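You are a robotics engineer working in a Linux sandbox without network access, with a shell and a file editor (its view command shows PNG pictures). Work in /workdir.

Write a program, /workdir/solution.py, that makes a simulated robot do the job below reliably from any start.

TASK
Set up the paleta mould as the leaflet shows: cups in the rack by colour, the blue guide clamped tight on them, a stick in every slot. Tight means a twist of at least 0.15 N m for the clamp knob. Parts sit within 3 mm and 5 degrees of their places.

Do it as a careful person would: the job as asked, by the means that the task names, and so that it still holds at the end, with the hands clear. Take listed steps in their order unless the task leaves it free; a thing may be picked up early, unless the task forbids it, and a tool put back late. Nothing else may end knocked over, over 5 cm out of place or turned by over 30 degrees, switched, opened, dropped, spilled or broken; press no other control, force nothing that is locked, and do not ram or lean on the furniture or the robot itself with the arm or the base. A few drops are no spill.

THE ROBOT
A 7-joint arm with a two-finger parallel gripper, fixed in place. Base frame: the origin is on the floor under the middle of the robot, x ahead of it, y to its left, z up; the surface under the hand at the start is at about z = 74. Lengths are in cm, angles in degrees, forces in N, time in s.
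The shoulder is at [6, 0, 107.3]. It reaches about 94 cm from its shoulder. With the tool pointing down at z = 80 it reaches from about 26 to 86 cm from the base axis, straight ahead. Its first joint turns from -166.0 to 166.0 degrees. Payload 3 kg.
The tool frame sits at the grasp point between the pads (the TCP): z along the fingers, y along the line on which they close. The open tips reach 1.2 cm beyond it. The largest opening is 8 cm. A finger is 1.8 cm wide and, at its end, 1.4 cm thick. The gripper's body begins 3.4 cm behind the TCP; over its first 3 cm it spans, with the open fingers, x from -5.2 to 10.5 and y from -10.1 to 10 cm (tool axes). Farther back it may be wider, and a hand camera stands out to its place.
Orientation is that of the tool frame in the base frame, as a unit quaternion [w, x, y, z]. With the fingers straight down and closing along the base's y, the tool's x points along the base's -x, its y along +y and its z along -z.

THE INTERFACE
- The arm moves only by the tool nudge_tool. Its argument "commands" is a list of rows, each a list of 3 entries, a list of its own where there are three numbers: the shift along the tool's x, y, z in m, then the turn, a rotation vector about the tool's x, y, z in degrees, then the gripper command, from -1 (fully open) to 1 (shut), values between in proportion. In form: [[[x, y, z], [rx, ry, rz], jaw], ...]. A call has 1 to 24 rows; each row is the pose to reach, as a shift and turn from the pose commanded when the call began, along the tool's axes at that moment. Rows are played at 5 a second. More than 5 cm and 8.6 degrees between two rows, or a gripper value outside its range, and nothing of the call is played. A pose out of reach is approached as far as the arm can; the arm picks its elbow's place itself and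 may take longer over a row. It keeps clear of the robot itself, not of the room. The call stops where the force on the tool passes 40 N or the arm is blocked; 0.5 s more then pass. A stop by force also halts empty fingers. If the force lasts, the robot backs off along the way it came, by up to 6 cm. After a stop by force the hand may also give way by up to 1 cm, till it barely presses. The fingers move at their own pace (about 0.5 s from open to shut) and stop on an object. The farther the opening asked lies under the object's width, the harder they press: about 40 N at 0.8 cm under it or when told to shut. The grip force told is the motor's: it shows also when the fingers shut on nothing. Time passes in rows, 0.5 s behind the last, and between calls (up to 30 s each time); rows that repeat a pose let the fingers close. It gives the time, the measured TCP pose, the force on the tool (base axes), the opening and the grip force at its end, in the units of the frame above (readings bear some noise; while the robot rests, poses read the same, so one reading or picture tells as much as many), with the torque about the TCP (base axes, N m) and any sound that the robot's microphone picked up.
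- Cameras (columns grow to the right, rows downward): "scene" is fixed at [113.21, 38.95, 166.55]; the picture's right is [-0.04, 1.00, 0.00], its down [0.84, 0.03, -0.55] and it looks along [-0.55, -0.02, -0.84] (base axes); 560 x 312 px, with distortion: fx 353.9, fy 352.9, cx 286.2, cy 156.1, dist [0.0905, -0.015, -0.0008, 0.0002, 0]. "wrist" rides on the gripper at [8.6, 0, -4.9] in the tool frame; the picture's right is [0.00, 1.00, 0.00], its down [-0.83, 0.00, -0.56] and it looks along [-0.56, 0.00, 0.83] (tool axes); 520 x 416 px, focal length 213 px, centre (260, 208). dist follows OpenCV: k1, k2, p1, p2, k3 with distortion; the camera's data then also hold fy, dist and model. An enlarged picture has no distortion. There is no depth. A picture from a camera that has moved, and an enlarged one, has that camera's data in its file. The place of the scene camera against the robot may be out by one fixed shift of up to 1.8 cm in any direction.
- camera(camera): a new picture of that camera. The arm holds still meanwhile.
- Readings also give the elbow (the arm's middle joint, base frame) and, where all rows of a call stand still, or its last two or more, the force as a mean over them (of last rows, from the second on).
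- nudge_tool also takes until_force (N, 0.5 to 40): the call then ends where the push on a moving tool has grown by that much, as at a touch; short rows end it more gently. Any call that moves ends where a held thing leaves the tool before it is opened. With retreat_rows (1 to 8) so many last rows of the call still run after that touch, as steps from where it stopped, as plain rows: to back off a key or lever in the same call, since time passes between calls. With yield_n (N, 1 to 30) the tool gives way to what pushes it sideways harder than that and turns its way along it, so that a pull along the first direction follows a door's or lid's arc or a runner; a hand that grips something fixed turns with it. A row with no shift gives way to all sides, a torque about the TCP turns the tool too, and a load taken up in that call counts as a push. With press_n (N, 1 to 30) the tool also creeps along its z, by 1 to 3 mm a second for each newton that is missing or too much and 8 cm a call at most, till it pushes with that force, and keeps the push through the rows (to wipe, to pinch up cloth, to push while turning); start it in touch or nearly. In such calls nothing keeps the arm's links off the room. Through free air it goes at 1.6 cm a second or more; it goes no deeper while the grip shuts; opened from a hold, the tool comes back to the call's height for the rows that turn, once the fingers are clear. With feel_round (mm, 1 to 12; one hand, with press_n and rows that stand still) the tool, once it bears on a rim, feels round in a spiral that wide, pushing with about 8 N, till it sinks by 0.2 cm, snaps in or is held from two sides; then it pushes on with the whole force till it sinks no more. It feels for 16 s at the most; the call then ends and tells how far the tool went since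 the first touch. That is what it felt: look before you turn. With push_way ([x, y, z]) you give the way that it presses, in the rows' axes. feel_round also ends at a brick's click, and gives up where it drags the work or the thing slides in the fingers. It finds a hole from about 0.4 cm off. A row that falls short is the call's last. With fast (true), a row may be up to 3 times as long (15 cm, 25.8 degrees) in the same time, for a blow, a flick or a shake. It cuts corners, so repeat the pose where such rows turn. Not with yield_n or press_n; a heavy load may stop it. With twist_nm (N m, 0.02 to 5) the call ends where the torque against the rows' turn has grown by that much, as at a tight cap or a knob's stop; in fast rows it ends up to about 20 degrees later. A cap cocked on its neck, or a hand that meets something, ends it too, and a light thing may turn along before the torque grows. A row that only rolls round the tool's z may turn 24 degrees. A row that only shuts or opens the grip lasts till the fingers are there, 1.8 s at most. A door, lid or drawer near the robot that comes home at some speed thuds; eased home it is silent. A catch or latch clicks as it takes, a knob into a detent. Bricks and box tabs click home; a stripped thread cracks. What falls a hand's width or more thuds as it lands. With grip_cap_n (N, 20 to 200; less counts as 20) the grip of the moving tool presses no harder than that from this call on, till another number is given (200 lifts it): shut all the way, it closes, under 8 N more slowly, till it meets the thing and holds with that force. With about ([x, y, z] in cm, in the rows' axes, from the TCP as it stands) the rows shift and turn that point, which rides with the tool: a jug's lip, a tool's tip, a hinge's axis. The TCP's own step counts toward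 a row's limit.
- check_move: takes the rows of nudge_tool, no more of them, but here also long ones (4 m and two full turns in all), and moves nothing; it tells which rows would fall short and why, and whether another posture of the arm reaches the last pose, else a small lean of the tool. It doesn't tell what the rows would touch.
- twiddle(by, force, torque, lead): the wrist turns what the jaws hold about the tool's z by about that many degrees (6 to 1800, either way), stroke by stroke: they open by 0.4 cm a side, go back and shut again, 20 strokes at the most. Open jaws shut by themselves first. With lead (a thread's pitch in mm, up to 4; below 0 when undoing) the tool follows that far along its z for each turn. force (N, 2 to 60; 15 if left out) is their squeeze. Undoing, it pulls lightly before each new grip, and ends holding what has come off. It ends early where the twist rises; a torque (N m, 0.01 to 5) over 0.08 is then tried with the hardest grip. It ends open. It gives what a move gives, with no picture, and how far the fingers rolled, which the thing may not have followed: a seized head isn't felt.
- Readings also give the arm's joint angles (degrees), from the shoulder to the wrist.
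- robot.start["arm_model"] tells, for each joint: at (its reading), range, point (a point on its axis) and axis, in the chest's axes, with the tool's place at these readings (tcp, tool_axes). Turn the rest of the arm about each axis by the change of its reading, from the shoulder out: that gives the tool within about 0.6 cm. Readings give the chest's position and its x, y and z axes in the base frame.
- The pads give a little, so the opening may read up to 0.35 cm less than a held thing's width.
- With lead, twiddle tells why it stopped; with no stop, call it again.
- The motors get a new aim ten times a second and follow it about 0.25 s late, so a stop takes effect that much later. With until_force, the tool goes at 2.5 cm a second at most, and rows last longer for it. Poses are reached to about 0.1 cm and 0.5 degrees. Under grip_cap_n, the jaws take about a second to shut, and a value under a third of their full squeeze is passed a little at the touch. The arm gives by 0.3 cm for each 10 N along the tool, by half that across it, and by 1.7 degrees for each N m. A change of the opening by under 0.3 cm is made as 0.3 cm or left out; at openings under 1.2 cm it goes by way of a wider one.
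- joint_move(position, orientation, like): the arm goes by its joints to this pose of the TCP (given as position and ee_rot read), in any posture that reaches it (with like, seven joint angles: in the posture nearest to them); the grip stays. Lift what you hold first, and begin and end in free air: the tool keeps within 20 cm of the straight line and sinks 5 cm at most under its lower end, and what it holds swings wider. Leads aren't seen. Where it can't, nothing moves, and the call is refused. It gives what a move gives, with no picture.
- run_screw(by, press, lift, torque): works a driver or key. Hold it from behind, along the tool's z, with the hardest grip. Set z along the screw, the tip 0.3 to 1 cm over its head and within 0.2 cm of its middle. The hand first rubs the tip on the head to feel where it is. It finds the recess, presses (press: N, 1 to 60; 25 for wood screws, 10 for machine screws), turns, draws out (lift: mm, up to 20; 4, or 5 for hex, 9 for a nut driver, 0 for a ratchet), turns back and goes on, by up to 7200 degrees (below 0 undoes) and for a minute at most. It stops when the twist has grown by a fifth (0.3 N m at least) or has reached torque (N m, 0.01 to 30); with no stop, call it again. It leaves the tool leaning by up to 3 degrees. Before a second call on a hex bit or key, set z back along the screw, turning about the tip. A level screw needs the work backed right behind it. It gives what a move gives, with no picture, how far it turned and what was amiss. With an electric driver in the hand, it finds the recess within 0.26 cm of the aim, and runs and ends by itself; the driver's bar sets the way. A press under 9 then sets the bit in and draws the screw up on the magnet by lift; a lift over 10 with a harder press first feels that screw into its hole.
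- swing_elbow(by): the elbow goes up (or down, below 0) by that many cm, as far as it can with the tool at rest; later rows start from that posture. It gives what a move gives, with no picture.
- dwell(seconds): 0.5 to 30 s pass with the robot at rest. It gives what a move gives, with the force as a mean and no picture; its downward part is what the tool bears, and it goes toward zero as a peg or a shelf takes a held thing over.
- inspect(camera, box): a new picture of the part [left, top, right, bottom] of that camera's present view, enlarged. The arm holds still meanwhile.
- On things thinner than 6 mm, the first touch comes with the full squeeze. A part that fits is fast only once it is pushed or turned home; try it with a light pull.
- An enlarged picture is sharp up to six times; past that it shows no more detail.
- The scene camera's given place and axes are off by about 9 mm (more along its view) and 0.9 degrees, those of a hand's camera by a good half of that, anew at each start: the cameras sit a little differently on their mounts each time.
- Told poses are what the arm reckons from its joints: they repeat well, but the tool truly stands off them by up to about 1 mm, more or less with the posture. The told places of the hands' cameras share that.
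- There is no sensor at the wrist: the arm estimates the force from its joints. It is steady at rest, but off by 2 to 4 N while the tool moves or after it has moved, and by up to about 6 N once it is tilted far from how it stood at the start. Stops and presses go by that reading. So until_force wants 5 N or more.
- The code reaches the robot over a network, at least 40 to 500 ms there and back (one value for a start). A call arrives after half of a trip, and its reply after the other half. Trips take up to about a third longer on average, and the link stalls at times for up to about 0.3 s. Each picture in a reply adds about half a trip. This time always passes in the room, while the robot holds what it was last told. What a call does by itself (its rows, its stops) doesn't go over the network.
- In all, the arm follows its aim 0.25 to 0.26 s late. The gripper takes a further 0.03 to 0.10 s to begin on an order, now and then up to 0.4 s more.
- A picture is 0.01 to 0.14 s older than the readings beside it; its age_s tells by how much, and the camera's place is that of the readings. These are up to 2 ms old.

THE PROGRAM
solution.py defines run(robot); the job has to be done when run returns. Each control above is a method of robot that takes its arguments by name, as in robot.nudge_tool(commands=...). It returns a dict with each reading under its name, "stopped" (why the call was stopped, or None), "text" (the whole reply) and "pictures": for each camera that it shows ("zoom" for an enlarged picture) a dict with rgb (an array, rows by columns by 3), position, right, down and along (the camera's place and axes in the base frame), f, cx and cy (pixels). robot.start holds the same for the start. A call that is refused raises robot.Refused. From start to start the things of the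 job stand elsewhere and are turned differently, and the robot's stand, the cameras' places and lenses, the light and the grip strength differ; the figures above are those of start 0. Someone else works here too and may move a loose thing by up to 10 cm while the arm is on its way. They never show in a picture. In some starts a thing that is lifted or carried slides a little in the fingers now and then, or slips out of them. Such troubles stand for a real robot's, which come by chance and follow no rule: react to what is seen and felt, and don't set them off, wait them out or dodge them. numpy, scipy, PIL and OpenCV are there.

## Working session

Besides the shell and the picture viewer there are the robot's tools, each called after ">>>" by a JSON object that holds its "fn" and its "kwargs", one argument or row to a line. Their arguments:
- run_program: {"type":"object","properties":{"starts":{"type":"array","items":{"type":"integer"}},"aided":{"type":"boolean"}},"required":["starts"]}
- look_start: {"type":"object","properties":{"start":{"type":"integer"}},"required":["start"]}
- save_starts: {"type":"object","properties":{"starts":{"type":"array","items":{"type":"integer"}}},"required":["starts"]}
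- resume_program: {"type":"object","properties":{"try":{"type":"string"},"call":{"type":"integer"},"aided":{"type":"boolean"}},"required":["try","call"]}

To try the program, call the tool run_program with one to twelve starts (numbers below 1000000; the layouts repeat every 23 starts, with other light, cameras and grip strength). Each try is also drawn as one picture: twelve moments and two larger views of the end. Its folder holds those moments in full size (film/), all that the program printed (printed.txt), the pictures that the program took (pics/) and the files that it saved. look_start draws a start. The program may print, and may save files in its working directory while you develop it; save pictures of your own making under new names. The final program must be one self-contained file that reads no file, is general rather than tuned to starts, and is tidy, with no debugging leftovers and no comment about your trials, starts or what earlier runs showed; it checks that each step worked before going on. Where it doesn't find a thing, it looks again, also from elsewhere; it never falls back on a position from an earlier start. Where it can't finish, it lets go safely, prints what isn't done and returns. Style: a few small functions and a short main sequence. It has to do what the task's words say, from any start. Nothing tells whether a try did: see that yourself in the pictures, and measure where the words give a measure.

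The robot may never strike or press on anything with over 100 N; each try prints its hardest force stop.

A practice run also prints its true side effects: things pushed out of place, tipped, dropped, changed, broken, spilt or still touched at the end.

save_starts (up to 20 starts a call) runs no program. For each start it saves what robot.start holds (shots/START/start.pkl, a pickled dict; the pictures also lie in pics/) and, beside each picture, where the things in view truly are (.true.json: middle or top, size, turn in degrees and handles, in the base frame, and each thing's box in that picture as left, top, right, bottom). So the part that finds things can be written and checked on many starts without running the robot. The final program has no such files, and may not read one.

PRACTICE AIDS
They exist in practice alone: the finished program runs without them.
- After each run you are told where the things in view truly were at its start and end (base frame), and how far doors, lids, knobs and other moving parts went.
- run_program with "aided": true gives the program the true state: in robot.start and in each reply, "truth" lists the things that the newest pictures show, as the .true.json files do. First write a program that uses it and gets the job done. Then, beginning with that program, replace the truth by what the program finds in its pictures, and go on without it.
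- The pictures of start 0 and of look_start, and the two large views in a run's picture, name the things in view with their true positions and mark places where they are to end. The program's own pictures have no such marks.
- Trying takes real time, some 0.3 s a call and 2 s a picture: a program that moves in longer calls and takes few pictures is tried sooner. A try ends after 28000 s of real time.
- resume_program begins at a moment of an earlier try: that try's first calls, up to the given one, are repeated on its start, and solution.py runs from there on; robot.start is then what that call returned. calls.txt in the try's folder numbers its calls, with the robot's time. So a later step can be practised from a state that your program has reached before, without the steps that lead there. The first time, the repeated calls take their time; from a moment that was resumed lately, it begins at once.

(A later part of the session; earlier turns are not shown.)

```bash
cd /workdir; cat src/g_bench.py src/h_find.py src/i_plan.py
```

```text
# ---------------------------------------------------------------- the bench: what stands where, and safe ways between

class Bench:
    """What is known about the table, and moves that keep clear of it."""

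    def __init__(self, robot):
        self.arm = Arm(robot)
        self.rack = self.leaflet = self.holder = None
        self.things, self.views = [], []
        self.held = self.hold = None

    def all(self, kind):
        return [thing for thing in self.things if thing.kind is kind]

    def fixtures(self):
        boxes = [box(self.rack, *corners) for corners in [TABLE, BOARD] + RACK_BOXES + SUPPORTS]
        boxes.append(box(self.leaflet @ LEAFLET_FACE, (-LEAFLET_HEIGHT / 2, -LEAFLET_WIDTH / 2, -0.5),
                         (LEAFLET_HEIGHT / 2, LEAFLET_WIDTH / 2, 0.3)))
        boxes.append(box(self.leaflet, (-22, -LEAFLET_WIDTH / 2, 0), (-12, LEAFLET_WIDTH / 2, 20)))
        return boxes + [box(self.holder, *HOLDER)]

    def obstacles(self, without=None):
        return self.fixtures() + [box(thing.pose, *corners) for thing in self.things for corners in thing.kind.boxes
                                  if thing.pose is not None and thing not in (without, self.held)]

    def keep_outs(self):
        """The obstacles, and while a part is unaccounted for, all the room in which it could be."""
        lost = not self.things or any(thing.pose is None or thing.astray for thing in self.things)
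        return self.obstacles() + [box(self.rack, (-14, -55, 0), (30, 45, 11.5))] * lost

    def gaps(self, poses, joints, boxes, opening=None):
        """The gaps that the hand with its load, and the arm, leave at each pose."""
        balls = hand_balls(self.arm.width if opening is None else opening)
        if self.held:
            load = self.held.kind.balls
            balls = np.concatenate([balls, np.column_stack([carry(self.held.in_hand, load[:, :3]), load[:, 3]])])
        return clearance(boxes, poses, balls), self.arm.linkage.clearance(boxes, joints)

    def route(self, goal, height):
        """Three legs to the goal: up to that height, across by the joints, and down."""
        arm = self.arm
        high = [shift(z=max(height - pose[2, 3], 0)) @ pose for pose in (arm.pose, goal)]
        legs = [between(arm.pose, high[0], 3), None, between(high[1], goal, 3)]
        joints, reached = arm.linkage.solve([arm.pose] + legs[0] + [high[1]] + legs[2])
        split = len(legs[0]) + 1
        joints[:split, 6] += np.round((arm.joints[6] - joints[:split, 6]) / 360) * 360
        change = joints[split] - joints[split - 1]
        count = int((np.abs(change) / [3, 3, 5, 5, 6, 6, 6]).max()) + 1
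        across = joints[split - 1] + np.outer(np.arange(1, count + 1) / count, change)
        legs[1] = list(arm.linkage.poses(across[:-1])) + [high[1]]
        return legs, np.concatenate([joints[:split], across, joints[split + 1:]]), reached[split:].all()

    def travel(self, goal):
        """Goes to a pose in free air by the lowest clear way."""
        arm, boxes, best = self.arm, self.keep_outs(), (-99, None)
        lowest = min(arm.pose[2, 3], goal[2, 3])
        for height in lowest + np.array([0, 2, 4, 6, 9, 12, 16, 21, 27, 34, 42]):
            legs, joints, reached = self.route(goal, height)
            hand, links = self.gaps([arm.pose] + sum(legs, []), joints, boxes)
            needed = np.repeat(np.minimum([hand[0] - 0.05, 1.5, hand[-1] - 0.05], 1.5), [len(legs[0]) + 1, len(legs[1]), len(legs[2])])
            spare = min((hand - needed).min(), links.min() - min(3, links[0] - 0.2, links[-1] - 0.2))
            if reached and spare > best[0]:
                best = spare, legs
            if best[0] >= 0:
                break
        if best[0] < -0.7:
            raise Trouble("no clear way for the arm")
        for leg in best[1]:
            if apart(arm.pose, leg[-1]) > 0.25 or np.linalg.norm(rotvec(inv(arm.pose) @ leg[-1])) > 0.5:
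                stop = arm.follow([pose for a, b in zip([arm.pose] + leg, leg) for pose in between(a, b, 4.6, 8)])
                if stop:
                    raise Trouble(f"a move was stopped: {stop}")
                if leg is best[1][1]:
                    arm.raise_elbow()

    def hidden(self, view, thing):
        """Whether something else stands between the camera and a thing."""
        return distance_to(self.obstacles(thing), np.linspace(view.pose[:3, 3], thing.middle, 60)).min() < 0.7

    def bearing(self, point):
        return heading(point - self.arm.linkage.shoulder)

    def view_of(self, point, distance, yaw, lean=0.0):
        """Looks at a point with the hand camera, from as near to the wished stand as the arm can."""
        mount, stands = self.arm.mounts[0], []
        for farther, swing, tilt in itertools.product((0, 4, 9, 16), (0, 20, -20, 45, -45, 80, -80), (0, 12, -12, 26)):
            pose = downward((0, 0, 0), self.bearing(point) + yaw + swing, lean + tilt)
            pose[:3, 3] = point - carry(pose @ mount, (distance + farther) * Z)
            stands.append((farther / 4 + abs(swing) / 20 + abs(tilt) / 12, pose))
        poses = [pose for _, pose in sorted(stands, key=lambda stand: stand[0])]
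        joints, reached = self.arm.linkage.solve(poses)
        hand, links = self.gaps(poses, joints, self.keep_outs())
        good = np.flatnonzero(reached & (hand > 2) & (links > 4))
        if not len(good):
            raise Trouble("no place to look from")
        self.travel(poses[good[0]])
        return self.arm.look()


# ---------------------------------------------------------------- finding everything

RACK_VIEWS = [((8, 0, 3), 28, 0, 0), ((8, -7, 3), 26, 60, 0), ((8, 7, 3), 26, -60, 0), ((6, 0, 3), 30, 0, -22)]
WIDE_VIEWS = [((14, 20, 0), 34, -50, -5), ((14, 16, 0), 34, 50, -5),
              ((5, -28, 3), 34, 65, -5), ((5, -32, 3), 34, 0, -12), ((5, -34, 3), 34, -65, -5)]
FAR_VIEWS = [((x, y, 0), 40, yaw, -8) for x, y in ((15, -45), (20, -5), (15, 40), (-12, 25)) for yaw in (-45, 45)]


def tour(bench, stands):
    for point, distance, yaw, lean in stands:
        yield bench.view_of(carry(bench.rack, point), distance, yaw, lean)


def first_look(bench):
    """Places the board and the leaflet roughly, by the scene camera."""
    arm = bench.arm
    for height in (116, 128):
        arm.rise(max(height - arm.pose[2, 3], 1))
        scene = arm.look("scene")
        bench.rack = find_board(scene)
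        bench.leaflet = None if bench.rack is None else find_leaflet(scene, bench.rack)
        if bench.leaflet is not None:
            bench.holder = bench.rack @ shift(*HOLDER_PLACE)
            return scene
    raise Trouble("the board and the leaflet were not found")


def measure_fixtures(bench, scene):
    """Calibrates both cameras and measures rack, holder and leaflet; gives the guide's pose."""
    arm, rough = bench.arm, bench.rack
    guide, dotted, guesses, close, wide = rough @ shift(*GUIDE_PLACE), [], [], [], []
    for view in tour(bench, RACK_VIEWS + WIDE_VIEWS):
        if not wide:
            balance(view, rough)
        wide.append(view)
        guess = spot_guide(view, guide) if view.sees(carry(guide, DOTS)).mean() > 0.9 else None
        if guess is not None:
            dotted.append(arm.zoom(view, carry(guess, DOTS), 12))
            guesses.append(guess)
        if len(close) < len(RACK_VIEWS):
            close.append(arm.zoom(view, carry(rough, RACK_EDGES), 20))
    guide = calibrate(arm, dotted, guesses, [])
    if guide is not None:
        guide = calibrate(arm, dotted, [guide] * len(dotted), wide)
    if guide is None:
        return None
    bench.rack, share = fit(close, guide @ inv(shift(*GUIDE_PLACE)), fixed(RACK_EDGES), (1, 1, 0, 0, 0, 1), (0.6, 0.3, 0.15, 0.1))
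    if share < 0.45:
        bench.rack = rough
        return None
    arm.skew["scene"] = inv(scene.told) @ bench.rack @ inv(rough) @ scene.pose
    leaflet = bench.rack @ inv(rough) @ bench.leaflet
    align_scene(bench)
    bench.leaflet = fit([scene] + wide[-3:], leaflet, fixed(LEAFLET_EDGES), (2, 2, 0, 0, 0, 4), (2.5, 1.5, 0.8, 0.4))[0]
    bench.holder = fit(wide, bench.rack @ shift(*HOLDER_PLACE), fixed(HOLDER_EDGES), (1, 1, 0, 0, 0, 2), (0.8, 0.4, 0.2))[0]
    bench.views = wide
    keep('dotted', *dotted), keep('close', *close), keep('wide', *wide), keep('scene', scene), LOG.update(guide=guide)
    note('rack', pz(bench.rack), 'guide', pz(guide), share, pz(arm.skew['wrist']), 'leaflet', pz(inv(bench.rack) @ bench.leaflet), 'holder', pz(inv(bench.rack) @ bench.holder))
    return guide


def align_scene(bench):
    """Corrects the scene camera's place by the board and the rack."""
    scene = bench.arm.look("scene")
    views = [scene, bench.arm.zoom(scene, carry(bench.rack, RACK_EDGES), 20)]
    seen, _ = fit(views, bench.rack, lambda view, pose: [(BOARD_EDGES, "warm"), (RACK_EDGES, "any")],
                  (2, 2, 3, 1, 1, 1), (1.5, 1, 0.5, 0.3, 0.2))
    bench.arm.skew["scene"] = inv(scene.told) @ bench.rack @ inv(seen) @ scene.pose


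def seek(bench, thing, views, middle, half):
    """Puts a thing where the views show it best, if they do."""
    thing.pose = None
    floors = [box(bench.rack, *corners) for corners in (TABLE, BOARD, RACK_BOXES[1])] + [box(bench.holder, *HOLDER)]
    floors += [box(other.pose, *GUIDE.boxes[0]) for other in bench.things if other.kind is GUIDE and other.pose is not None]
    score, pose = search(views, thing, floors, bench.obstacles()[2:], middle, half)
    note('seek', thing.material, score, None if pose is None else pz(inv(bench.rack) @ pose))
    if score > thing.kind.least:
        thing.pose = pose
    return thing.pose is not None


def locate(bench, thing):
    """Finds a thing from close by: where it was last, else anywhere on the table."""
    arm = bench.arm
    for stands in (None, RACK_VIEWS[1:3] + WIDE_VIEWS, FAR_VIEWS):
        if stands and not seek(bench, thing, list(tour(bench, stands)) + [arm.look("scene")], carry(bench.rack, (8, 0, 0)), 62):
            continue
        for _ in range(2 if thing.pose is not None else 0):
            middle, around = thing.middle, thing.middle + 1.25 * (carry(thing.pose, thing.kind.corners) - thing.middle)
            wide, close = [], []
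            for yaw, lean in ((-55, 0), (0, -25), (55, 0)):
                wide.append(bench.view_of(middle, 22, yaw, lean))
                close.append(arm.zoom(wide[-1], around, 12))
            keep('located', *close)
            if seek(bench, thing, close, middle, 7) and np.linalg.norm(thing.middle - middle) < 1.5:
                thing.sure, thing.astray = True, False
                return
            if not seek(bench, thing, wide, middle, 20):
                break
    raise Trouble(f"a {thing.name} was not found")


def survey(bench):
    """Finds the fixtures and lists the loose parts."""
    scene = first_look(bench)
    guide = measure_fixtures(bench, scene)
    if guide is None:
        guide = measure_fixtures(bench, scene)
    if guide is None:
        raise Trouble("the guide and the rack were not found")
    bench.things = [Thing(GUIDE, "blue", guide)] + [Thing(STICK, "any", bench.holder @ shift(x, y)) for x, y in POCKETS]
    loose = [Thing(CUP, colour) for colour in 2 * COLOURS] + [Thing(KNOB, "knob") for _ in STUDS]
    bench.things += loose
    bench.things[0].sure = True
    for thing in loose:
        views, middle = (bench.views[-3:], (5, -33, 0)) if thing.kind is CUP else (bench.views[:-3], (15, 18, 0))
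        seek(bench, thing, views, carry(bench.rack, middle), 32)
        thing.sure = thing.kind is CUP and thing.pose is not None and thing.pose[2, 2] > 0.9
    for thing in loose:
        if thing.pose is None:
            locate(bench, thing)


# ---------------------------------------------------------------- choosing holds

Step = namedtuple("Step", "cost hold tool stop")
REGRIP_COST = 2.5


def strain(bench, tools, opening, boxes):
    """What it costs to put the tool at each pose from above; infinite where the arm can't, or would touch."""
    costs = np.full(len(tools), np.inf)
    live = np.flatnonzero((tools[:, 2, 2] < -0.4) & (np.abs(tools[:, 2, 1]) < 0.15))
    if not len(live):
        return costs
    boxes = [one for one in boxes if distance_to([one], tools[live, :3, 3]).min() < 45]
    near = [one for one in boxes if distance_to([one], tools[live, :3, 3]).min() < 20]
    gap = clearance(near, tools[live], hand_balls(opening))
    live, gap = live[gap > 0.12], gap[gap > 0.12]
    if len(live):
        joints, reached = bench.arm.linkage.solve(tools[live])
        room = bench.arm.linkage.clearance(boxes, joints)
        cost = (2 * np.exp(-gap / 0.3) + 2 * np.exp(-room / 1.5) + 2 * (1 + tools[live, 2, 2]) + 0.5 * ramp(joints[:, 3], 55, 31)
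                + 0.1 * np.abs(joints[:, 6] + 20) / 180)
        costs[live] = np.where(reached & (room > 1), cost, np.inf)
    return costs


def hold_costs(bench, thing, poses, holds, boxes):
    """For each pose of a thing and each hold, the least cost and the tool's pose, over the thing's like sides."""
    sides = np.array([turn(z=360 * k / thing.kind.sides) for k in range(thing.kind.sides)])
    tools = np.asarray(poses)[:, None, None] @ sides @ np.array([hold.pose for hold in holds])[:, None]
    costs, widths = np.empty(tools.shape[:3]), np.array([hold.width for hold in holds])
    for width in set(widths):
        some = tools[:, widths == width]
        costs[:, widths == width] = strain(bench, some.reshape(-1, 4, 4), width + 2 * MARGIN, boxes).reshape(some.shape[:3])
    best = costs.argmin(2)[..., None, None, None]
    return costs.min(2) + [hold.cost for hold in holds], np.take_along_axis(tools, best, 2)[:, :, 0]


def free_spot(bench, thing):
    """The middle of the emptiest level patch within easy reach."""
    boxes = bench.obstacles(thing)
    points = carry(bench.rack, grid(np.arange(-20, 30, 2.0), np.arange(-50, 50, 2.0), [0.0]).reshape(-1, 3))
    heights = ground(boxes, points[:, None] + ring(6, 6, 0, 6, 8))
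    points[:, 2] = heights[:, 0]
    reach = np.linalg.norm((points - bench.arm.linkage.shoulder)[:, :2], axis=1)
    merit = np.minimum(distance_to(boxes[2:], points + 5 * Z), 18) - 0.5 * np.maximum(np.abs(reach - 62) - 6, 0)
    merit -= 0.02 * np.linalg.norm(points - thing.middle, axis=1)
    return points[np.where((np.ptp(heights, axis=1) < 0.1) & (heights[:, 0] > 0), merit, -99).argmax()]


def stops_for(bench, thing):
    """Poses in which a thing may be set down for a new hold; a knob has room to be turned over on the guide."""
    spots = [free_spot(bench, thing)]
    if thing.kind is KNOB:
        spots += [carry(bench.rack, (0, y, GUIDE_TOP)) for y in (-7.0, 7.0)]
    return [level(spot, bench.bearing(spot) + yaw) @ rest for spot in spots for rest in thing.kind.rests if rest[2, 2] > -0.5
            for yaw in np.arange(0, 360 / thing.kind.sides if rest[2, 2] > 0.5 else 360, 45)]


def plan(bench, thing, goal, direct=False):
    """The cheapest first step toward the goal, or None where no hold reaches the thing."""
    boxes, holds = bench.obstacles(thing), thing.kind.holds
    (here, there), (tools, _) = hold_costs(bench, thing, [thing.pose, goal], holds, boxes)
    there[[not hold.final for hold in holds]] = np.inf
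    stops, onward = [goal], there[None]
    if not direct and (here + there).min() > REGRIP_COST and np.isfinite(here).any():
        stops += stops_for(bench, thing)
        costs = hold_costs(bench, thing, stops[1:], holds, boxes)[0]
        for _ in range(4):
            onward = np.vstack([there, costs + (costs + onward.min(0)).min(1)[:, None] + REGRIP_COST])
    stop, hold = np.unravel_index((here + onward).argmin(), onward.shape)
    cost = here[hold] + onward[stop, hold]
    return Step(cost, holds[hold], tools[hold], stops[stop]) if np.isfinite(cost) else None


def aim(bench, thing, pose):
    """Of the like poses of the held thing, the one that the tool brings it to most easily."""
    poses = [pose @ turn(z=360 * k / thing.kind.sides) for k in range(thing.kind.sides)]
    costs = strain(bench, np.array(poses) @ inv(thing.in_hand), bench.arm.width + 2 * MARGIN, bench.obstacles())
    if not np.isfinite(costs.min()):
        raise Trouble(f"the {thing.name} sits badly in the hand")
    return poses[costs.argmin()]
```

```bash
cd /workdir; cat src/j_handle.py src/k_steps.py dev/dbg.py dev/t7.py dev/mk dev/lib.py
```

```text
# ---------------------------------------------------------------- picking up and setting down

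def close_up(bench, thing, view=None):
    """An enlarged picture of a thing from where the hand is."""
    view = view or bench.arm.look()
    pose = bench.arm.pose @ thing.in_hand if thing is bench.held else thing.pose
    return bench.arm.zoom(view, carry(pose, thing.kind.corners), 22)


def check_round(bench, thing):
    """Looks at a thing and its neighbours once more, and fails if one of them has moved."""
    view = bench.arm.look()
    for other in bench.all(CUP) + bench.all(KNOB):
        if not other.done and other is not thing and other.pose is not None and np.linalg.norm(other.middle - thing.middle) < 16:
            score = agreement([view], other, other.pose)
            if score is not None and score < 0.3 and not bench.hidden(view, other):
                note('bystander', other.name, score)
                other.astray = True
    score, pose = settle([close_up(bench, thing, view)], thing, thing.pose, (0.7, 0.7, 0.03, 0, 0, 10))
    note('hover', thing.name, round(score, 2), pz(inv(thing.pose) @ pose))
    if score < thing.kind.least:
        thing.astray = True
    else:
        thing.pose = pose
    if any(other.astray for other in bench.things):
        raise Trouble("something has moved")


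def holding(bench):
    return bench.held is not None and bench.arm.width > max(bench.hold.width - 0.9, 0.07)


def check_load(bench):
    """Measures how the held thing sits in the fingers."""
    arm, thing = bench.arm, bench.held
    if not holding(bench):
        raise Trouble(f"the {thing.name} is not in the hand")
    if thing.kind is STICK:
        return
    view = close_up(bench, thing)
    best = (0.0, 0.0, None)
    for slide, swing in ((0, 0), (0.9, 0), (0, 12), (0, -12), (1.8, 0), (0, 28), (0, -28)):
        guess = shift(z=-slide) @ arm.pose @ turn(y=swing) @ thing.in_hand
        pose, share = fit([view], guess, thing.shape, (0.5, 0.05, 0.5, 1, 6, 1), (0.7, 0.4, 0.25, 0.15, 0.1), inv(guess) @ arm.pose)
        best = max(best, (agreement([view], thing, pose) or 0.0, share, pose), key=lambda found: found[0] + found[1])
        if best[0] > thing.kind.least and best[1] > 0.45:
            break
    keep('loads', view)
    if best[0] < thing.kind.least - 0.15:
        raise Trouble(f"the {thing.name} sits askew in the hand")
    note('load', thing.name, best[0], best[1], pz(inv(thing.in_hand) @ inv(arm.pose) @ best[2]), arm.width)
    thing.in_hand = inv(arm.pose) @ best[2]


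def height_over(thing, tool):
    """How far the tool has to rise for its fingertips to be well over the thing."""
    return max(carry(thing.pose, thing.kind.corners)[:, 2].max() - tool[2, 3], 0) + 3.5


def pick_up(bench, thing, step):
    arm, hold = bench.arm, inv(thing.pose) @ step.tool
    arm.jaws(step.hold.width + 2 * MARGIN)
    bench.travel(shift(z=height_over(thing, step.tool)) @ step.tool)
    if thing.kind is not STICK:
        check_round(bench, thing)
    tool, thing.sure = thing.pose @ hold, False
    arm.line(shift(z=arm.pose[2, 3] - tool[2, 3] - 1) @ tool)
    if arm.line(tool, 1.0, until_force=12):
        raise Trouble(f"the fingers met something at the {thing.name}")
    arm.jaws(0, grip_cap_n=thing.kind.grip)
    note('grip', arm.width, pz(inv(tool) @ arm.pose))
    bench.held, bench.hold, thing.in_hand = thing, step.hold, inv(hold)
    if not holding(bench) or arm.width > step.hold.width + 0.8:
        bench.held = None
        raise Trouble(f"the {thing.name} was missed")
    arm.rise(3.5, 1.0)
    check_load(bench)


def bring_over(bench, pose, height):
    """Carries the held thing to a height over the pose and measures the hold there; gives the like pose it chose."""
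    thing = bench.held
    pose = aim(bench, thing, pose)
    bench.travel(shift(z=height) @ pose @ inv(thing.in_hand))
    check_load(bench)
    return pose


def lower(bench, pose, force=9):
    """Lowers the held thing straight onto a pose; gives how far short it ended."""
    arm, tool = bench.arm, pose @ inv(bench.held.in_hand)
    start = shift(z=max(arm.pose[2, 3] - tool[2, 3] - 0.3, 0.5)) @ tool
    arm.line(start)
    way = between(start, shift(z=0.5) @ tool, 0.5) + between(shift(z=0.5) @ tool, shift(z=-0.12) @ tool, 0.11)
    stop = arm.follow(way + way[-1:], until_force=force)
    note('lower', bool(stop), pz(inv(tool) @ arm.pose), arm.force)
    if not holding(bench):
        raise Trouble(f"the {bench.held.name} slipped out")
    return arm.pose[2, 3] - tool[2, 3]


def let_go(bench):
    arm, thing = bench.arm, bench.held
    thing.pose, bench.held = arm.pose @ thing.in_hand, None
    arm.jaws(arm.width + 2 * MARGIN + 0.1)
    arm.rise(height_over(thing, arm.pose), 2.0)


def set_down(bench, pose):
    thing = bench.held
    pose = bring_over(bench, pose, 3)
    lower(bench, pose)
    let_go(bench)
    score, thing.pose = settle([close_up(bench, thing)], thing, pose, (0.7, 0.7, 0.03, 0, 0, 10))
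    note('down', round(score, 2), pz(inv(pose) @ thing.pose))
    thing.sure = thing.kind is CUP and score > 0.85


def put_aside(bench):
    """Sets the held thing down on a free spot, in whatever way it can."""
    arm, thing = bench.arm, bench.held
    stops = stops_for(bench, thing)
    costs = strain(bench, np.array(stops) @ inv(thing.in_hand), arm.width + 2 * MARGIN, bench.obstacles())
    pose = stops[costs.argmin()]
    if not np.isfinite(costs.min()):
        spot = free_spot(bench, thing)
        pose = downward(spot, bench.bearing(spot)) @ thing.in_hand
        pose = shift(z=max(spot[2] - carry(pose, thing.kind.corners)[:, 2].min(), 1.4)) @ pose
    bench.travel(shift(z=4) @ pose @ inv(thing.in_hand))
    lower(bench, pose)
    let_go(bench)


def recover(bench, thing):
    """Frees the hand after a step that went wrong."""
    arm = bench.arm
    if holding(bench):
        try:
            put_aside(bench)
        except Trouble:
            if holding(bench):
                raise
    if bench.held:
        thing.pose, thing.astray, bench.held = arm.pose @ thing.in_hand, True, None
        for other in bench.all(CUP) + bench.all(KNOB):
            other.sure = False
    else:
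        arm.jaws(max(arm.opening, arm.width + 2 * MARGIN))
    arm.rise(4)


def install(bench, thing, goal, seat):
    """Brings a thing to its goal, with as many new holds and new tries as that takes."""
    reason = f"the {thing.name} could not be brought to its place"
    for _ in range(10):
        for other in bench.things:
            if other.astray or (other is thing and not thing.sure):
                locate(bench, other)
        step = plan(bench, thing, goal)
        if step is None:
            raise Trouble(f"the {thing.name} is out of reach")
        note('plan', thing.name, round(step.cost, 2), pz(inv(bench.rack) @ thing.pose), 'hold', pz(step.hold.pose), step.hold.width, 'stop', pz(inv(bench.rack) @ step.stop))
        try:
            pick_up(bench, thing, step)
            if step.stop is goal:
                seat(bench, goal)
                thing.done = True
                return
            set_down(bench, step.stop)
        except Trouble as trouble:
            reason = str(trouble)
            note('TROUBLE', reason, pz(inv(bench.rack) @ bench.arm.pose), bench.arm.width)
            recover(bench, thing)
    raise Trouble(reason)


# ---------------------------------------------------------------- the leaflet's steps

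def feed(bench, goal, slack, step, force=9):
    """Lowers the held thing into a fit, trying round about where it catches."""
    for dx, dy in ((0, 0), (0, 0), (1, 0), (-1, 0), (0, 1), (0, -1), (1, 1), (-1, -1), (1, -1), (-1, 1)):
        if lower(bench, goal @ shift(dx * step, dy * step), force) < slack:
            return
        bench.arm.rise(1.2)
        check_load(bench)
    raise Trouble(f"the {bench.held.name} would not go into its place")


def confirm(bench, thing, goal, spread):
    """Checks in a picture that a thing sits at its goal."""
    score, thing.pose = settle([close_up(bench, thing)], thing, goal, spread)
    note('seated', thing.name, round(score, 2), pz(inv(goal) @ thing.pose))


def seat_cup(bench, goal):
    cup = bench.held
    goal = bring_over(bench, goal, 10)
    feed(bench, goal, 1.0, 0.2)
    let_go(bench)
    confirm(bench, cup, goal, (0.3, 0.3, 0.3, 1, 1, 3))
    cup.pose = goal


def fill_rack(bench):
    """Puts in the cups, the easiest first."""
    places = [(COLOURS[i // 2], bench.rack @ shift(x, y, CUP_SEAT)) for i, (x, y) in enumerate(PLACES)]
    while places:
        pairs = [(cup, i) for cup in bench.all(CUP) for i, (colour, _) in enumerate(places) if cup.material == colour and not cup.done]
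        steps = [plan(bench, cup, places[i][1], direct=True) for cup, i in pairs]
        cup, i = pairs[np.argmin([step.cost if step else 99 for step in steps])]
        install(bench, cup, places.pop(i)[1], seat_cup)
    checkpoint(bench, 'cups')


def stud_shape(view, pose):
    stud = lathe((0.3, BLOCK_TOP), (0.3, STUD_TOP - 0.1), (0.2, STUD_TOP))
    return [(silhouette(view, pose, stud + y * Y), "any") for y in STUDS] + [(RACK_EDGES[-8:], "any")]


def seat_guide(bench, goal):
    arm, guide = bench.arm, bench.held
    bring_over(bench, goal, 13)
    view = arm.look()
    views = [arm.zoom(view, carry(bench.rack, outline(5, 1.1, BLOCK_TOP, 0, y)), 15) for y in STUDS]
    rack, share = fit(views, bench.rack, stud_shape, (0.1, 0.1, 0, 0, 0, 0.2), (0.2, 0.12, 0.08))
    note('sight', share, pz(inv(bench.rack) @ rack))
    bench.rack, goal = rack, rack @ shift(z=GUIDE_TOP)
    arm.line(shift(z=3.2) @ goal @ inv(guide.in_hand))
    check_load(bench)
    feed(bench, goal, 0.3, 0.15)
    let_go(bench)
    confirm(bench, guide, goal, (0.3, 0.3, 0.5, 1, 1, 1))
    guide.pose = goal


def fit_guide(bench):
    install(bench, bench.all(GUIDE)[0], bench.rack @ shift(z=GUIDE_TOP), seat_guide)
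    checkpoint(bench, 'guide')


def knob_height(bench, knob, seat):
    """How far over its seat the knob stands on the stud."""
    view = close_up(bench, knob)
    fits = [fit([view], shift(z=z) @ seat, knob.shape, (0.03, 0.03, 0.4, 0, 0, 0), (0.3, 0.2, 0.1)) for z in (0, 0.4, 0.8, 1.2)]
    knob.pose, share = max(fits, key=lambda found: found[1])
    keep('knobs', view)
    note('knob height', knob.pose[2, 3] - seat[2, 3], share)
    return knob.pose[2, 3] - seat[2, 3]


def seat_knob(bench, goal):
    """Sets the knob on its stud and screws it down till it is tight."""
    arm, knob = bench.arm, bench.held
    goal = bring_over(bench, goal, 2.5)
    feed(bench, goal, 0.35, 0.2, 6)
    let_go(bench)
    seat, twist = shift(z=bench.rack[2, 3] + GUIDE_TOP - goal[2, 3]) @ goal, KNOB_TWIST
    bench.travel(downward(goal[:3, 3] + 5.5 * Z, bench.bearing(goal[:3, 3]) + 0))
    tool = downward(goal[:3, 3] + 1.65 * Z, bench.bearing(goal[:3, 3]))
    arm.line(tool, 1.0, until_force=12)
    for _ in range(7):
        reply = arm.note(arm.robot.twiddle(by=1080, lead=1.0, torque=twist))
        arm.opening = arm.width
        note('twiddle', reply['stopped'], reply['fingers rolled'], pz(inv(seat) @ arm.pose), arm.joints)
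        down = knob_height(bench, knob, seat) < 0.2
        if reply["stopped"] and "twist" in reply["stopped"]:
            break
    knob.pose = seat
    arm.rise(4)


def clamp_guide(bench):
    for y in STUDS:
        knob = [knob for knob in bench.all(KNOB) if not knob.done][0]
        install(bench, knob, bench.rack @ shift(0, y, STUD_TOP - 0.75), seat_knob)
    checkpoint(bench, 'knobs')


def measure_sticks(bench):
    """Measures how each stick leans in its pocket."""
    middle, points = carry(bench.holder, 7 * Z), carry(bench.holder, [(x, y, z) for x, y in POCKETS for z in (3, STICK_LENGTH)])
    square = (heading(bench.holder[:3, 0]) - bench.bearing(middle) + 90) % 180 - 90
    views = [bench.arm.zoom(bench.view_of(middle, 24, square + yaw, 5), points, 12) for yaw in (-70, -25, 25, 70)]
    for stick in bench.all(STICK):
        fits = [fit(views, stick.pose @ turn(y=lean), stick.shape, (0.1, 0.1, 0.05, 1.5, 1.5, 1), (0.4, 0.25, 0.15, 0.1, 0.07), shift(z=1.5))
                for lean in (-1.5, 0, 1.5)]
        pose, share = max(fits, key=lambda found: found[1])
        note('stick', share, pz(inv(stick.pose) @ pose))
        stick.pose, stick.sure = pose, share > STICK.least


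def find_tip(view, in_hand, slide):
    """The held stick's pose, by where its wood ends against the guide; slide is how far it may have slid lengthwise."""
    pose = view.tool @ in_hand
    end = carry(in_hand, STICK.corners[view.project(carry(pose, STICK.corners))[:, 1].argmin()]) * (1, 0, 1)
    swings = np.arange(-30, 30.1, 0.25)
    wood = view.sample(view.tint("wood"), np.array([carry(view.tool @ turn(y=swing), end) for swing in swings]))
    drop = np.correlate(np.pad(wood, 16, "edge"), np.r_[np.full(16, 1 / 16), 0, np.full(6, -1 / 6), np.zeros(10)])
    pose = view.tool @ turn(y=swings[(drop - 0.01 * np.abs(swings)).argmax()]) @ in_hand
    return fit([view], pose, lambda view, pose: [(silhouette(view, pose, STICK.corners), "warm")],
               (0.1, 0.1, slide, 1, 1, 0.3), (0.3, 0.2, 0.12, 0.08), inv(pose) @ view.tool)


def sight_stick(bench, slot, slide=0.1):
    """Measures the held stick's tip and the slot under it in the same picture; gives the slot's pose."""
    arm, stick, guide = bench.arm, bench.held, bench.all(GUIDE)[0]
    check_load(bench)
    view = arm.look()
    view = arm.zoom(view, np.concatenate([carry(slot, ring(3, 3, 0, 0)), carry(arm.pose @ stick.in_hand, [-4 * Z, 5 * Z])]))
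    seen, marked = fit([view], guide.pose, fixed(GUIDE.marks, "dark"), (0.15, 0.15, 0, 0, 0, 0.1), (0.3, 0.15, 0.1))
    pose, share = find_tip(view, stick.in_hand, slide)
    note('sight stick', marked, pz(inv(guide.pose) @ seen), share, pz(inv(stick.in_hand) @ inv(arm.pose) @ pose), 'tip', carry(inv(seen @ inv(guide.pose) @ slot), pose[:3, 3]))
    keep('tips', view)
    stick.in_hand = inv(arm.pose) @ pose
    return seen @ inv(guide.pose) @ slot


def seat_stick(bench, goal):
    arm, stick = bench.arm, bench.held
    goal = aim(bench, stick, goal)
    slot = shift(z=bench.rack[2, 3] + GUIDE_TOP - goal[2, 3]) @ goal
    bench.travel(shift(z=2) @ slot @ inv(stick.in_hand))
    for dx in (0, 0, 0.08, -0.08, 0.16, -0.16):
        for _ in range(4):
            seen = sight_stick(bench, slot) @ shift(dx)
            miss = carry(inv(seen) @ arm.pose, stick.in_hand[:3, 3])
            if abs(miss[0]) < 0.04 and abs(miss[1]) < 0.15 and miss[2] < 1.2:
                break
            arm.line(shift(z=0.8) @ seen @ inv(stick.in_hand))
        seat = seen @ shift(z=STICK_SEAT - GUIDE_TOP)
        short = lower(bench, seat, 6)
        if short < 3:
            break
        arm.rise(1)
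    else:
        raise Trouble("a stick would not go into its slot")
    let_go(bench)
    stick.pose = seat
    view = close_up(bench, stick)
    keep('placed', view)


def set_sticks(bench):
    measure_sticks(bench)
    checkpoint(bench, 'sticks')
    for stick, (x, y) in zip(bench.all(STICK), PLACES):
        install(bench, stick, bench.rack @ shift(x, y, STICK_SEAT), seat_stick)


def pz(P): return np.r_[P[:3,3],rotvec(P)].round(2)
OUT, START, LOG, BLOB = [], [], {}, None
def note(*a):
    if OUT:
        print('[%d]' % OUT[1].n, *[round(float(x), 2) if isinstance(x, (float, np.floating)) else x for x in a], file=OUT[0], flush=True)
def keep(name, *views):
    LOG.setdefault(name, []).extend(dict({k: x for k, x in v.__dict__.items() if k not in ('arm', 'tints')}, n=OUT[1].n, held=(B[0].held.kind.name, B[0].held.material, B[0].held.in_hand) if B[0].held else None) for v in views)

ROUTINE = ('stopped', 't', 'position', 'force', 'mean force', 'wrist_torque', 'width', 'grip_force', 'fingers rolled', 'strokes', 'pictures', 'text', 'truth', 'chest', 'elbow', 'joint', 'ee_rot', 'taken', 'stops so far')
class Counted:
    def __init__(self, robot): self.r, self.n, self.truth, self.truths, self.joints = robot, 0, None, [], []
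    def __getattr__(self, k):
        f = getattr(self.r, k)
        if not callable(f) or k == 'Refused': return f
        def g(**kw):
            self.n += 1
            r = f(**kw)
            if r.get('truth') and k == 'inspect': self.truth = r['truth']; self.truths.append((self.n, r['truth']))
            if 'joint angles' in r: self.joints.append((self.n, k, r['t'], r['position'], r['joint angles'], r['elbow'], r['width']))
            extra = {x: r[x] for x in r if not x.startswith(ROUTINE) and 'times; it has' not in x and not (k == 'swing_elbow' and 'out of reach' in x)}
            stop = r.get('stopped')
            if extra or (stop and 'as was asked' not in stop and 'twist at' not in stop): note('  !', k, 't=%.1f' % r.get('t', 0), stop and stop[:90], str(extra)[:200], r.get('position'), r.get('joint angles'), r.get('width'))
            return r
        return g

def dump(bench):
    import pickle
    arm = bench.arm
    pickle.dump(dict(LOG, truths=OUT[1].truths, joints=OUT[1].joints, skew=arm.skew, gain=arm.gain, mounts=arm.mounts, rack=bench.rack, board=getattr(bench, 'board', None), leaflet=bench.leaflet, holder=bench.holder,
                     things=[(t.kind.name, t.material, t.pose, t.done) for t in bench.things]), open('log.pkl', 'wb'))

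B = []
def debug_run(robot, job):
    import traceback, time, resource
    np.set_printoptions(suppress=True, linewidth=200, precision=2)
    robot = Counted(robot)
    OUT[:] = [open('out.txt', 'w'), robot]
    START[:] = [robot.start]
    LOG.clear()
    bench = restore(robot, BLOB) if BLOB and robot.start.get('t', 1) > 0 else Bench(robot)
    B[:] = [bench]
    try:
        job(bench)
        note('END cpu', time.process_time(), 'MB', resource.getrusage(resource.RUSAGE_SELF).ru_maxrss // 1024)
    except Exception as e:
        note(traceback.format_exc())
        print('EXC', repr(e)[:150])
    finally:
        dump(bench)

def checkpoint(bench, name):
    import pickle
    arm = bench.arm
    pickle.dump(dict(n=OUT[1].n, start={k: v for k, v in START[0].items() if k != 'pictures'},
                     arm={k: v for k, v in arm.__dict__.items() if k not in ('robot', 'linkage')},
                     bench={k: v for k, v in bench.__dict__.items() if k not in ('arm', 'things', 'views', 'log', 'held', 'hold')},
                     things=[dict(t.__dict__, kind=t.kind.name) for t in bench.things]), open(name + '.cp', 'wb'))
    note('CHECKPOINT', name)

def restore(robot, blob):
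    import pickle, base64
    D = pickle.loads(base64.b64decode(blob))
    START[:] = [D['start']]
    kinds = {k.name: k for k in (CUP, KNOB, GUIDE, STICK)}
    arm = Arm.__new__(Arm); arm.__dict__.update(D['arm']); arm.robot = robot; arm.linkage = Linkage(D['start'])
    bench = Bench.__new__(Bench); bench.board = D['bench']['rack']; bench.__dict__.update(D['bench']); bench.arm, bench.held, bench.hold, bench.views = arm, None, None, []
    bench.things = []
    for d in D['things']:
        t = Thing(kinds[d['kind']], d['material']); t.__dict__.update(d, kind=kinds[d['kind']]); bench.things.append(t)
    robot.n = D['n']
    return bench

def job(bench):
    if not bench.things:
        survey(bench)
    if not all(t.done for t in bench.all(CUP)): fill_rack(bench)
    bench.things[0].sure = True
    if not bench.things[0].done: fit_guide(bench)
    if not all(t.done for t in bench.all(KNOB)): clamp_guide(bench)
    set_sticks(bench)
    bench.arm.rise(12)

def run(robot):
    debug_run(robot, job)
#!/bin/sh
# usage: mk job [checkpoint file]
cd /workdir && cat src/[a-y]_*.py dev/dbg.py dev/$1.py > solution.py
if [ -n "$2" ]; then echo "BLOB = '$(base64 -w0 $2)'" >> solution.py; python3 -c "import pickle;print('call',pickle.load(open('$2','rb'))['n'])"; fi
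python3 -c "import solution"
import glob, pickle, json, sys, numpy as np, cv2
np.set_printoptions(suppress=True,linewidth=170,precision=2)
for f in sorted(glob.glob('/workdir/src/[a-y]_*.py')): exec(compile(open(f).read(),f,'exec'))
sys.path.insert(0,'/workdir/dev')
import shots
class Still:
    def __init__(s,n): s.start=shots.start(n)
def true_rack(n):
    o,U,V=shots.board(n); return level(o+[0,0,75.2],heading(V))
def draw(im,view,pose,edges,c=(255,0,255),k=1):
    for e in (view.project(carry(pose,edges))+.5)*k-.5:
        if np.abs(e).max()<5000: cv2.line(im,tuple((e[0]*16).astype(int)),tuple((e[1]*16).astype(int)),c,1,cv2.LINE_AA,4)
def big(view,k=1): return cv2.resize(view.rgb,None,fx=k,fy=k,interpolation=cv2.INTER_CUBIC if k>=1 else cv2.INTER_AREA)
def save(ims,cols,name='a'):
    h=max(i.shape[0] for i in ims); w=max(i.shape[1] for i in ims)
    ims=[np.pad(i,((0,h-i.shape[0]),(0,w-i.shape[1]),(0,0))) for i in ims]
    while len(ims)%cols: ims.append(np.zeros_like(ims[0]))
    cv2.imwrite(f'/workdir/v/{name}.png',np.vstack([np.hstack(ims[i:i+cols]) for i in range(0,len(ims),cols)])[...,::-1])
def pz(P): return np.r_[P[:3,3],rotvec(P)].round(2)
def note(*a): print(*a)
def load(path):
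    L=pickle.load(open(path,'rb'))
    class A: pass
    arm=A(); arm.skew=L['skew']; arm.gain=L['gain']; arm.mounts=L['mounts']
    def mk(d):
        v=View.__new__(View); v.__dict__.update(d); v.arm=arm; v.tints={}; return v
    for k,x in list(L.items()):
        if isinstance(x,list) and x and isinstance(x[0],dict) and 'rgb' in x[0]: L[k]=[mk(d) for d in x]
    L['arm']=arm
    return L
def pics(run,arm,pat='*_wrist'):
    """Views from a try's pics folder (tool pose from the mount)."""
    out=[]
    mount=np.mean(arm.mounts,0); mount[:3,:3]=Rotation.from_matrix(mount[:3,:3]).as_matrix()
    for f in sorted(glob.glob(f'/workdir/runs/{run}/pics/{pat}.json')):
        p=json.load(open(f)); p=p.get('camera',p) if isinstance(p.get('camera'),dict) else p
        p['rgb']=cv2.imread(f[:-4]+'png')[...,::-1].copy()
        arm.pose=camera_pose(p)@inv(mount); arm.width=getattr(arm,'width',2.5)
        v=View(arm,'scene' if 'scene' in f else 'wrist',p); v.name=f.split('/')[-1][:-5]; out.append(v)
    return out
def keep(*a): pass
```

View /workdir/start0/pics/000_scene.png

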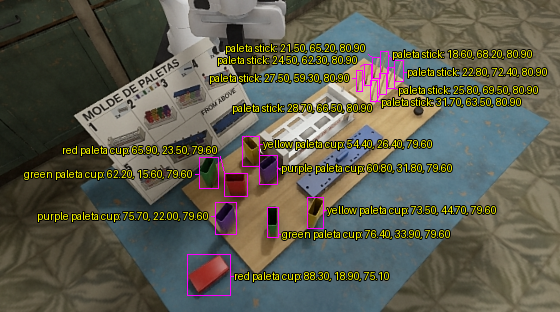

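```bash
cd /workdir; ls runs; ls runs/021_start6 | head -20; cat dev/loadset.py dev/o17.py dev/o18.py dev/o20.py dev/t6.py dev/pm.py dev/o6.py; cat dev/shots.py
```

```text
002_start1
004_start0
005_start0
006_start0
007_start1
009_start2
009_start7
009_start8
009_start9
010_start1
011_start1
012_start1
012_start2
013_start1
014_start1
015_start1
016_start1
017_start1
018_start1
019_start1
020_start1
021_start10
021_start2
021_start3
021_start4
021_start5
021_start6
022_start6
023_start6
024_start1
calls.txt
cups.cp
film
film.png
guide.cp
knobs.cp
log.pkl
out.txt
pics
printed.txt
solution.py
sticks.cp
import sys,re; sys.path.insert(0,'/workdir/dev')
from lib import *
def loadset(runs):
    out=[]
    for run in runs:
        L=load(f'/workdir/runs/{run}/log.pkl')
        if 'loads' not in L: continue
        i=0
        if 'dotted' in L:
            g=calibrate(L['arm'],L['dotted'],[L['guide']]*len(L['dotted']),L['wide']); L['rack0']=g@inv(shift(*GUIDE_PLACE))
        for l in open(f'/workdir/runs/{run}/out.txt'):
            if '] plan ' in l:
                name=re.search(r'plan (.*?) [-0-9]',l).group(1)
                h=[float(x) for x in re.search(r'hold \[(.*?)\]',l).group(1).split()]
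                hold=shift(*h[:3])@turn(*h[3:]); k=0
            if '] load ' in l:
                n=int(l[1:l.index(']')])
                kind={'knob':KNOB,'guide':GUIDE}.get(name,CUP)
                t=Thing(kind,{'knob':'knob','guide':'blue'}.get(name,name.split()[0])); t.in_hand=inv(hold)
                tr=[x for m,x in L.get('truths',[]) if m==n]
                out.append(dict(run=run,n=n,k=k,thing=t,view=L['loads'][i],truth=tr[0] if tr else None,rack=L.get('rack0'))); i+=1; k+=1
    return out
def true_mid(d):
    if not d['truth']: return None
    m=carry(d['view'].tool@d['thing'].in_hand,d['thing'].kind.middle)
    c=[x for x in d['truth'] if np.linalg.norm(np.array(x['centre'])-m)<2 and d['thing'].kind.name in x['name']]
    return c[0] if c else None
import sys; sys.path.insert(0,'/workdir/dev')
from loadset import *
D=[d for d in loadset(['021_start2','021_start6','021_start10']) if d['thing'].kind is CUP and true_mid(d)]
def variant(d,starts):
    t,v=d['thing'],d['view']; best=None
    for (slide,swing),reaches in starts:
        guess=shift(z=-slide)@v.tool@turn(y=swing)@t.in_hand
        pose,share=fit([v],guess,t.shape,(0.5,0.03,0.5,1,6,1),reaches,inv(guess)@v.tool)
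        if best is None or share>best[0]: best=share,pose
    return best
LONG=(0.7,0.4,0.25,0.15,0.1); SHORT=(0.3,0.3,0.2,0.15,0.1)
for name,starts in dict(long=[((0,0),LONG)],short=[((0,0),SHORT)],both=[((0,0),LONG),((0,0),SHORT)],many=[((0,0),LONG),((0,0),SHORT),((0,4),SHORT),((0,-4),SHORT)]).items():
    E=[];S=[];P=[]
    for d in D:
        sh,pose=variant(d,starts); v=d['view']
        E.append((carry(pose,4.4*Z)-true_mid(d)['centre'])@v.tool[:3,:3]); S.append(sh); P.append(pose)
    E=np.array(E); print(name,E.mean(0),E.std(0),np.mean(S).round(2),[(d['run'][9:],d['n'],e.round(2).tolist()) for d,e in zip(D,E) if np.abs(e-E.mean(0))[:2].max()>0.22])
import sys,re; sys.path.insert(0,'/workdir/dev')
from lib import *
ims=[]
for run in ['021_start2','021_start6','021_start10']:
    L=load(f'runs/{run}/log.pkl')
    g=calibrate(L['arm'],L['dotted'],[L['guide']]*len(L['dotted']),L['wide'])
    rack,sh=fit(L['close'], g @ inv(shift(*GUIDE_PLACE)), fixed(RACK_EDGES), (1, 1, 0, 0, 0, 1), (0.6, 0.3, 0.15, 0.1))
    last=None
    for v in pics(run,L['arm']):
        p=carry(inv(rack),v.tool[:3,3])
        if abs(p[0])<4 and abs(p[1])<11 and 17.5<p[2]<19.5:
            r=[]
            for d in (shift(),shift(.3,-.3),shift(-.3,.3)@turn(z=1)):
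                pose,sh=fit([v],rack@d,fixed(RACK_EDGES),(0.3,0.3,0,0,0,0.5),(0.6,0.4,0.25,0.15,0.1))
                r+=[*pz(inv(rack)@pose)[[0,1,5]],sh]
            r.append(fit([v],rack@shift(2,3),fixed(RACK_EDGES),(0.3,0.3,0,0,0,0.5),(0.6,0.4,0.25,0.15,0.1))[1])
            print(run[4:],v.name[:3],p.round(0),np.array(r))
            if run.endswith('t2'):
                im=big(v); draw(im,v,pose,RACK_EDGES); ims.append(im)
save(ims[:6],3)
import sys; sys.path.insert(0,'/workdir/dev')
from lib import *
L=load('runs/024_start1/log.pkl')
vs=L['wide'][:3]+L['close'][3:]
ims=[cv2.resize(np.uint8(255*np.dstack([v.tint('stick'),v.tint('stick'),v.tint('white')])),None,fx=.8,fy=.8) for v in vs]
for run in ['021_start2','021_start6','021_start10']:
    v=load(f'runs/{run}/log.pkl')['wide'][0]
    ims.append(cv2.resize(np.uint8(255*np.dstack([v.tint('stick'),v.tint('stick'),v.tint('white')])),None,fx=.8,fy=.8))
save(ims,3)

def job(bench):
    arm = bench.arm
    arm.note(arm.robot.dwell(seconds=0.5))
    arm.opening = arm.width
    arm.rise(6)
    r = arm.robot.camera(camera='scene')
    note([t for t in r['truth'] if 'stick' in t['name']])
    p = np.array([t['centre'] for t in r['truth'] if t['name'] == 'paleta stick' and t['tilt'] > 45][0])
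    note(carry(inv(bench.rack), p))
    for off, d, yaw, lean in [((8, 6, 0), 34, 0, -20), ((-6, 8, 0), 34, 60, -10), ((5, -9, 0), 34, -60, -10), ((0, 0, 0), 22, -55, 0), ((0, 0, 0), 22, 0, -25), ((0, 0, 0), 22, 55, 0)]:
        v = bench.view_of(p + off, d, yaw, lean)
        keep('wide', v)
        keep('close', arm.zoom(v, p + ring(7, 7, 0, 7), 10))
    v = arm.look('scene')
    keep('scene', v, arm.zoom(v, p + ring(20, 20, 0, 20), 10))
    LOG['p'] = [t for t in r['truth'] if t['name'] == 'paleta stick' and t['tilt'] > 45][0]

def run(robot):
    debug_run(robot, job)
import cv2,glob,numpy as np,sys
# pm.py RUN cols scale n1 n2 ...
run,cols,k=sys.argv[1],int(sys.argv[2]),float(sys.argv[3])
ims=[]
for n in sys.argv[4:]:
    for f in sorted(glob.glob(f'/workdir/runs/{run}/pics/{int(n):03d}_*.png')):
        im=cv2.resize(cv2.imread(f),None,fx=k,fy=k,interpolation=cv2.INTER_AREA if k<1 else cv2.INTER_CUBIC); cv2.putText(im,n,(3,14),0,.5,(0,255,255),1); ims.append(im)
h=max(i.shape[0] for i in ims); w=max(i.shape[1] for i in ims)
ims=[np.pad(i,((0,h-i.shape[0]),(0,w-i.shape[1]),(0,0))) for i in ims]
while len(ims)%cols: ims.append(np.zeros_like(ims[0]))
cv2.imwrite('/workdir/v/a.png',np.vstack([np.hstack(ims[i:i+cols]) for i in range(0,len(ims),cols)]))
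import sys; sys.path.insert(0,'/workdir/dev')
from lib import *
L=load(sys.argv[1]+'/log.pkl')
vs=eval(sys.argv[2]); k=float(sys.argv[4]) if len(sys.argv)>4 else 1
save([big(v,k) for v in vs],int(sys.argv[3]))
import pickle, json, numpy as np, cv2
def truth(s):
    T={}
    for c in ('scene','wrist'):
        for t in json.load(open(f'/workdir/shots/{s}/pics/000_{c}.true.json'))['things']: T[(t['name'],tuple(t['centre']))]=t
    return list(T.values())
def board(s):
    st=[t for t in truth(s%23) if 'stick' in t['name'] and t['tilt']==2]
    c=np.mean([t['centre'] for t in st],0); yaw=st[0]['yaw']
    if s%23==14: c=np.array([-18.8,59.3,0])
    a=np.radians(yaw); U=np.array([np.cos(a),np.sin(a),0]); V=np.array([np.sin(a),-np.cos(a),0])
    return c*[1,1,0]-29.758*U-2.353*V,U,V
def start(s): return pickle.load(open(f'/workdir/shots/{s}/start.pkl','rb'))
def proj(p,X):
    R=np.array([p['right'],p['down'],p['along']]).T; Y=(X-p['position'])@R
    x,y=Y[...,0]/Y[...,2],Y[...,1]/Y[...,2]
    k1,k2,p1,p2,k3=p.get('dist',np.zeros(5)); r=x*x+y*y; k=1+k1*r+k2*r*r+k3*r**3
    x,y=x*k+2*p1*x*y+p2*(r+2*x*x),y*k+p1*(r+2*y*y)+2*p2*x*y
    return np.stack([p['f']*x+p['cx']-.5,p.get('fy',p['f'])*y+p['cy']-.5],-1)
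if __name__=='__main__':
    ims=[]
    for s in range(23):
        o,U,V=board(s); p=start(s)['pictures']['scene']; sc=3.6
        A,B=np.meshgrid(np.arange(-70,65,1/sc),np.arange(-30,45,1/sc))
        X=o+A[...,None]*U+B[...,None]*V+[0,0,75]
        uv=proj(p,X).astype(np.float32); im=cv2.remap(p['rgb'],uv[...,0],uv[...,1],cv2.INTER_CUBIC)
        r=np.hypot(X[...,0]-6,X[...,1])
        for rr,c in ((79,(255,255,0)),(88,(255,0,0))): im[abs(r-rr)<.15]=c
        for u in range(-70,65,10):
            for v in range(-30,45,10): cv2.circle(im,(int((u+70)*sc),int((v+30)*sc)),1,(255,0,255),-1)
        sh=np.array([6,0,0])-o
        cv2.putText(im,'%d sh %.1f %.1f'%(s,sh@U,sh@V),(250,15),0,.5,(255,255,255)); ims.append(im)
    ims.append(ims[0]*0)
    cv2.imwrite('/workdir/v/a.png',np.vstack([np.hstack(ims[i:i+4]) for i in range(0,24,4)])[...,::-1])
```

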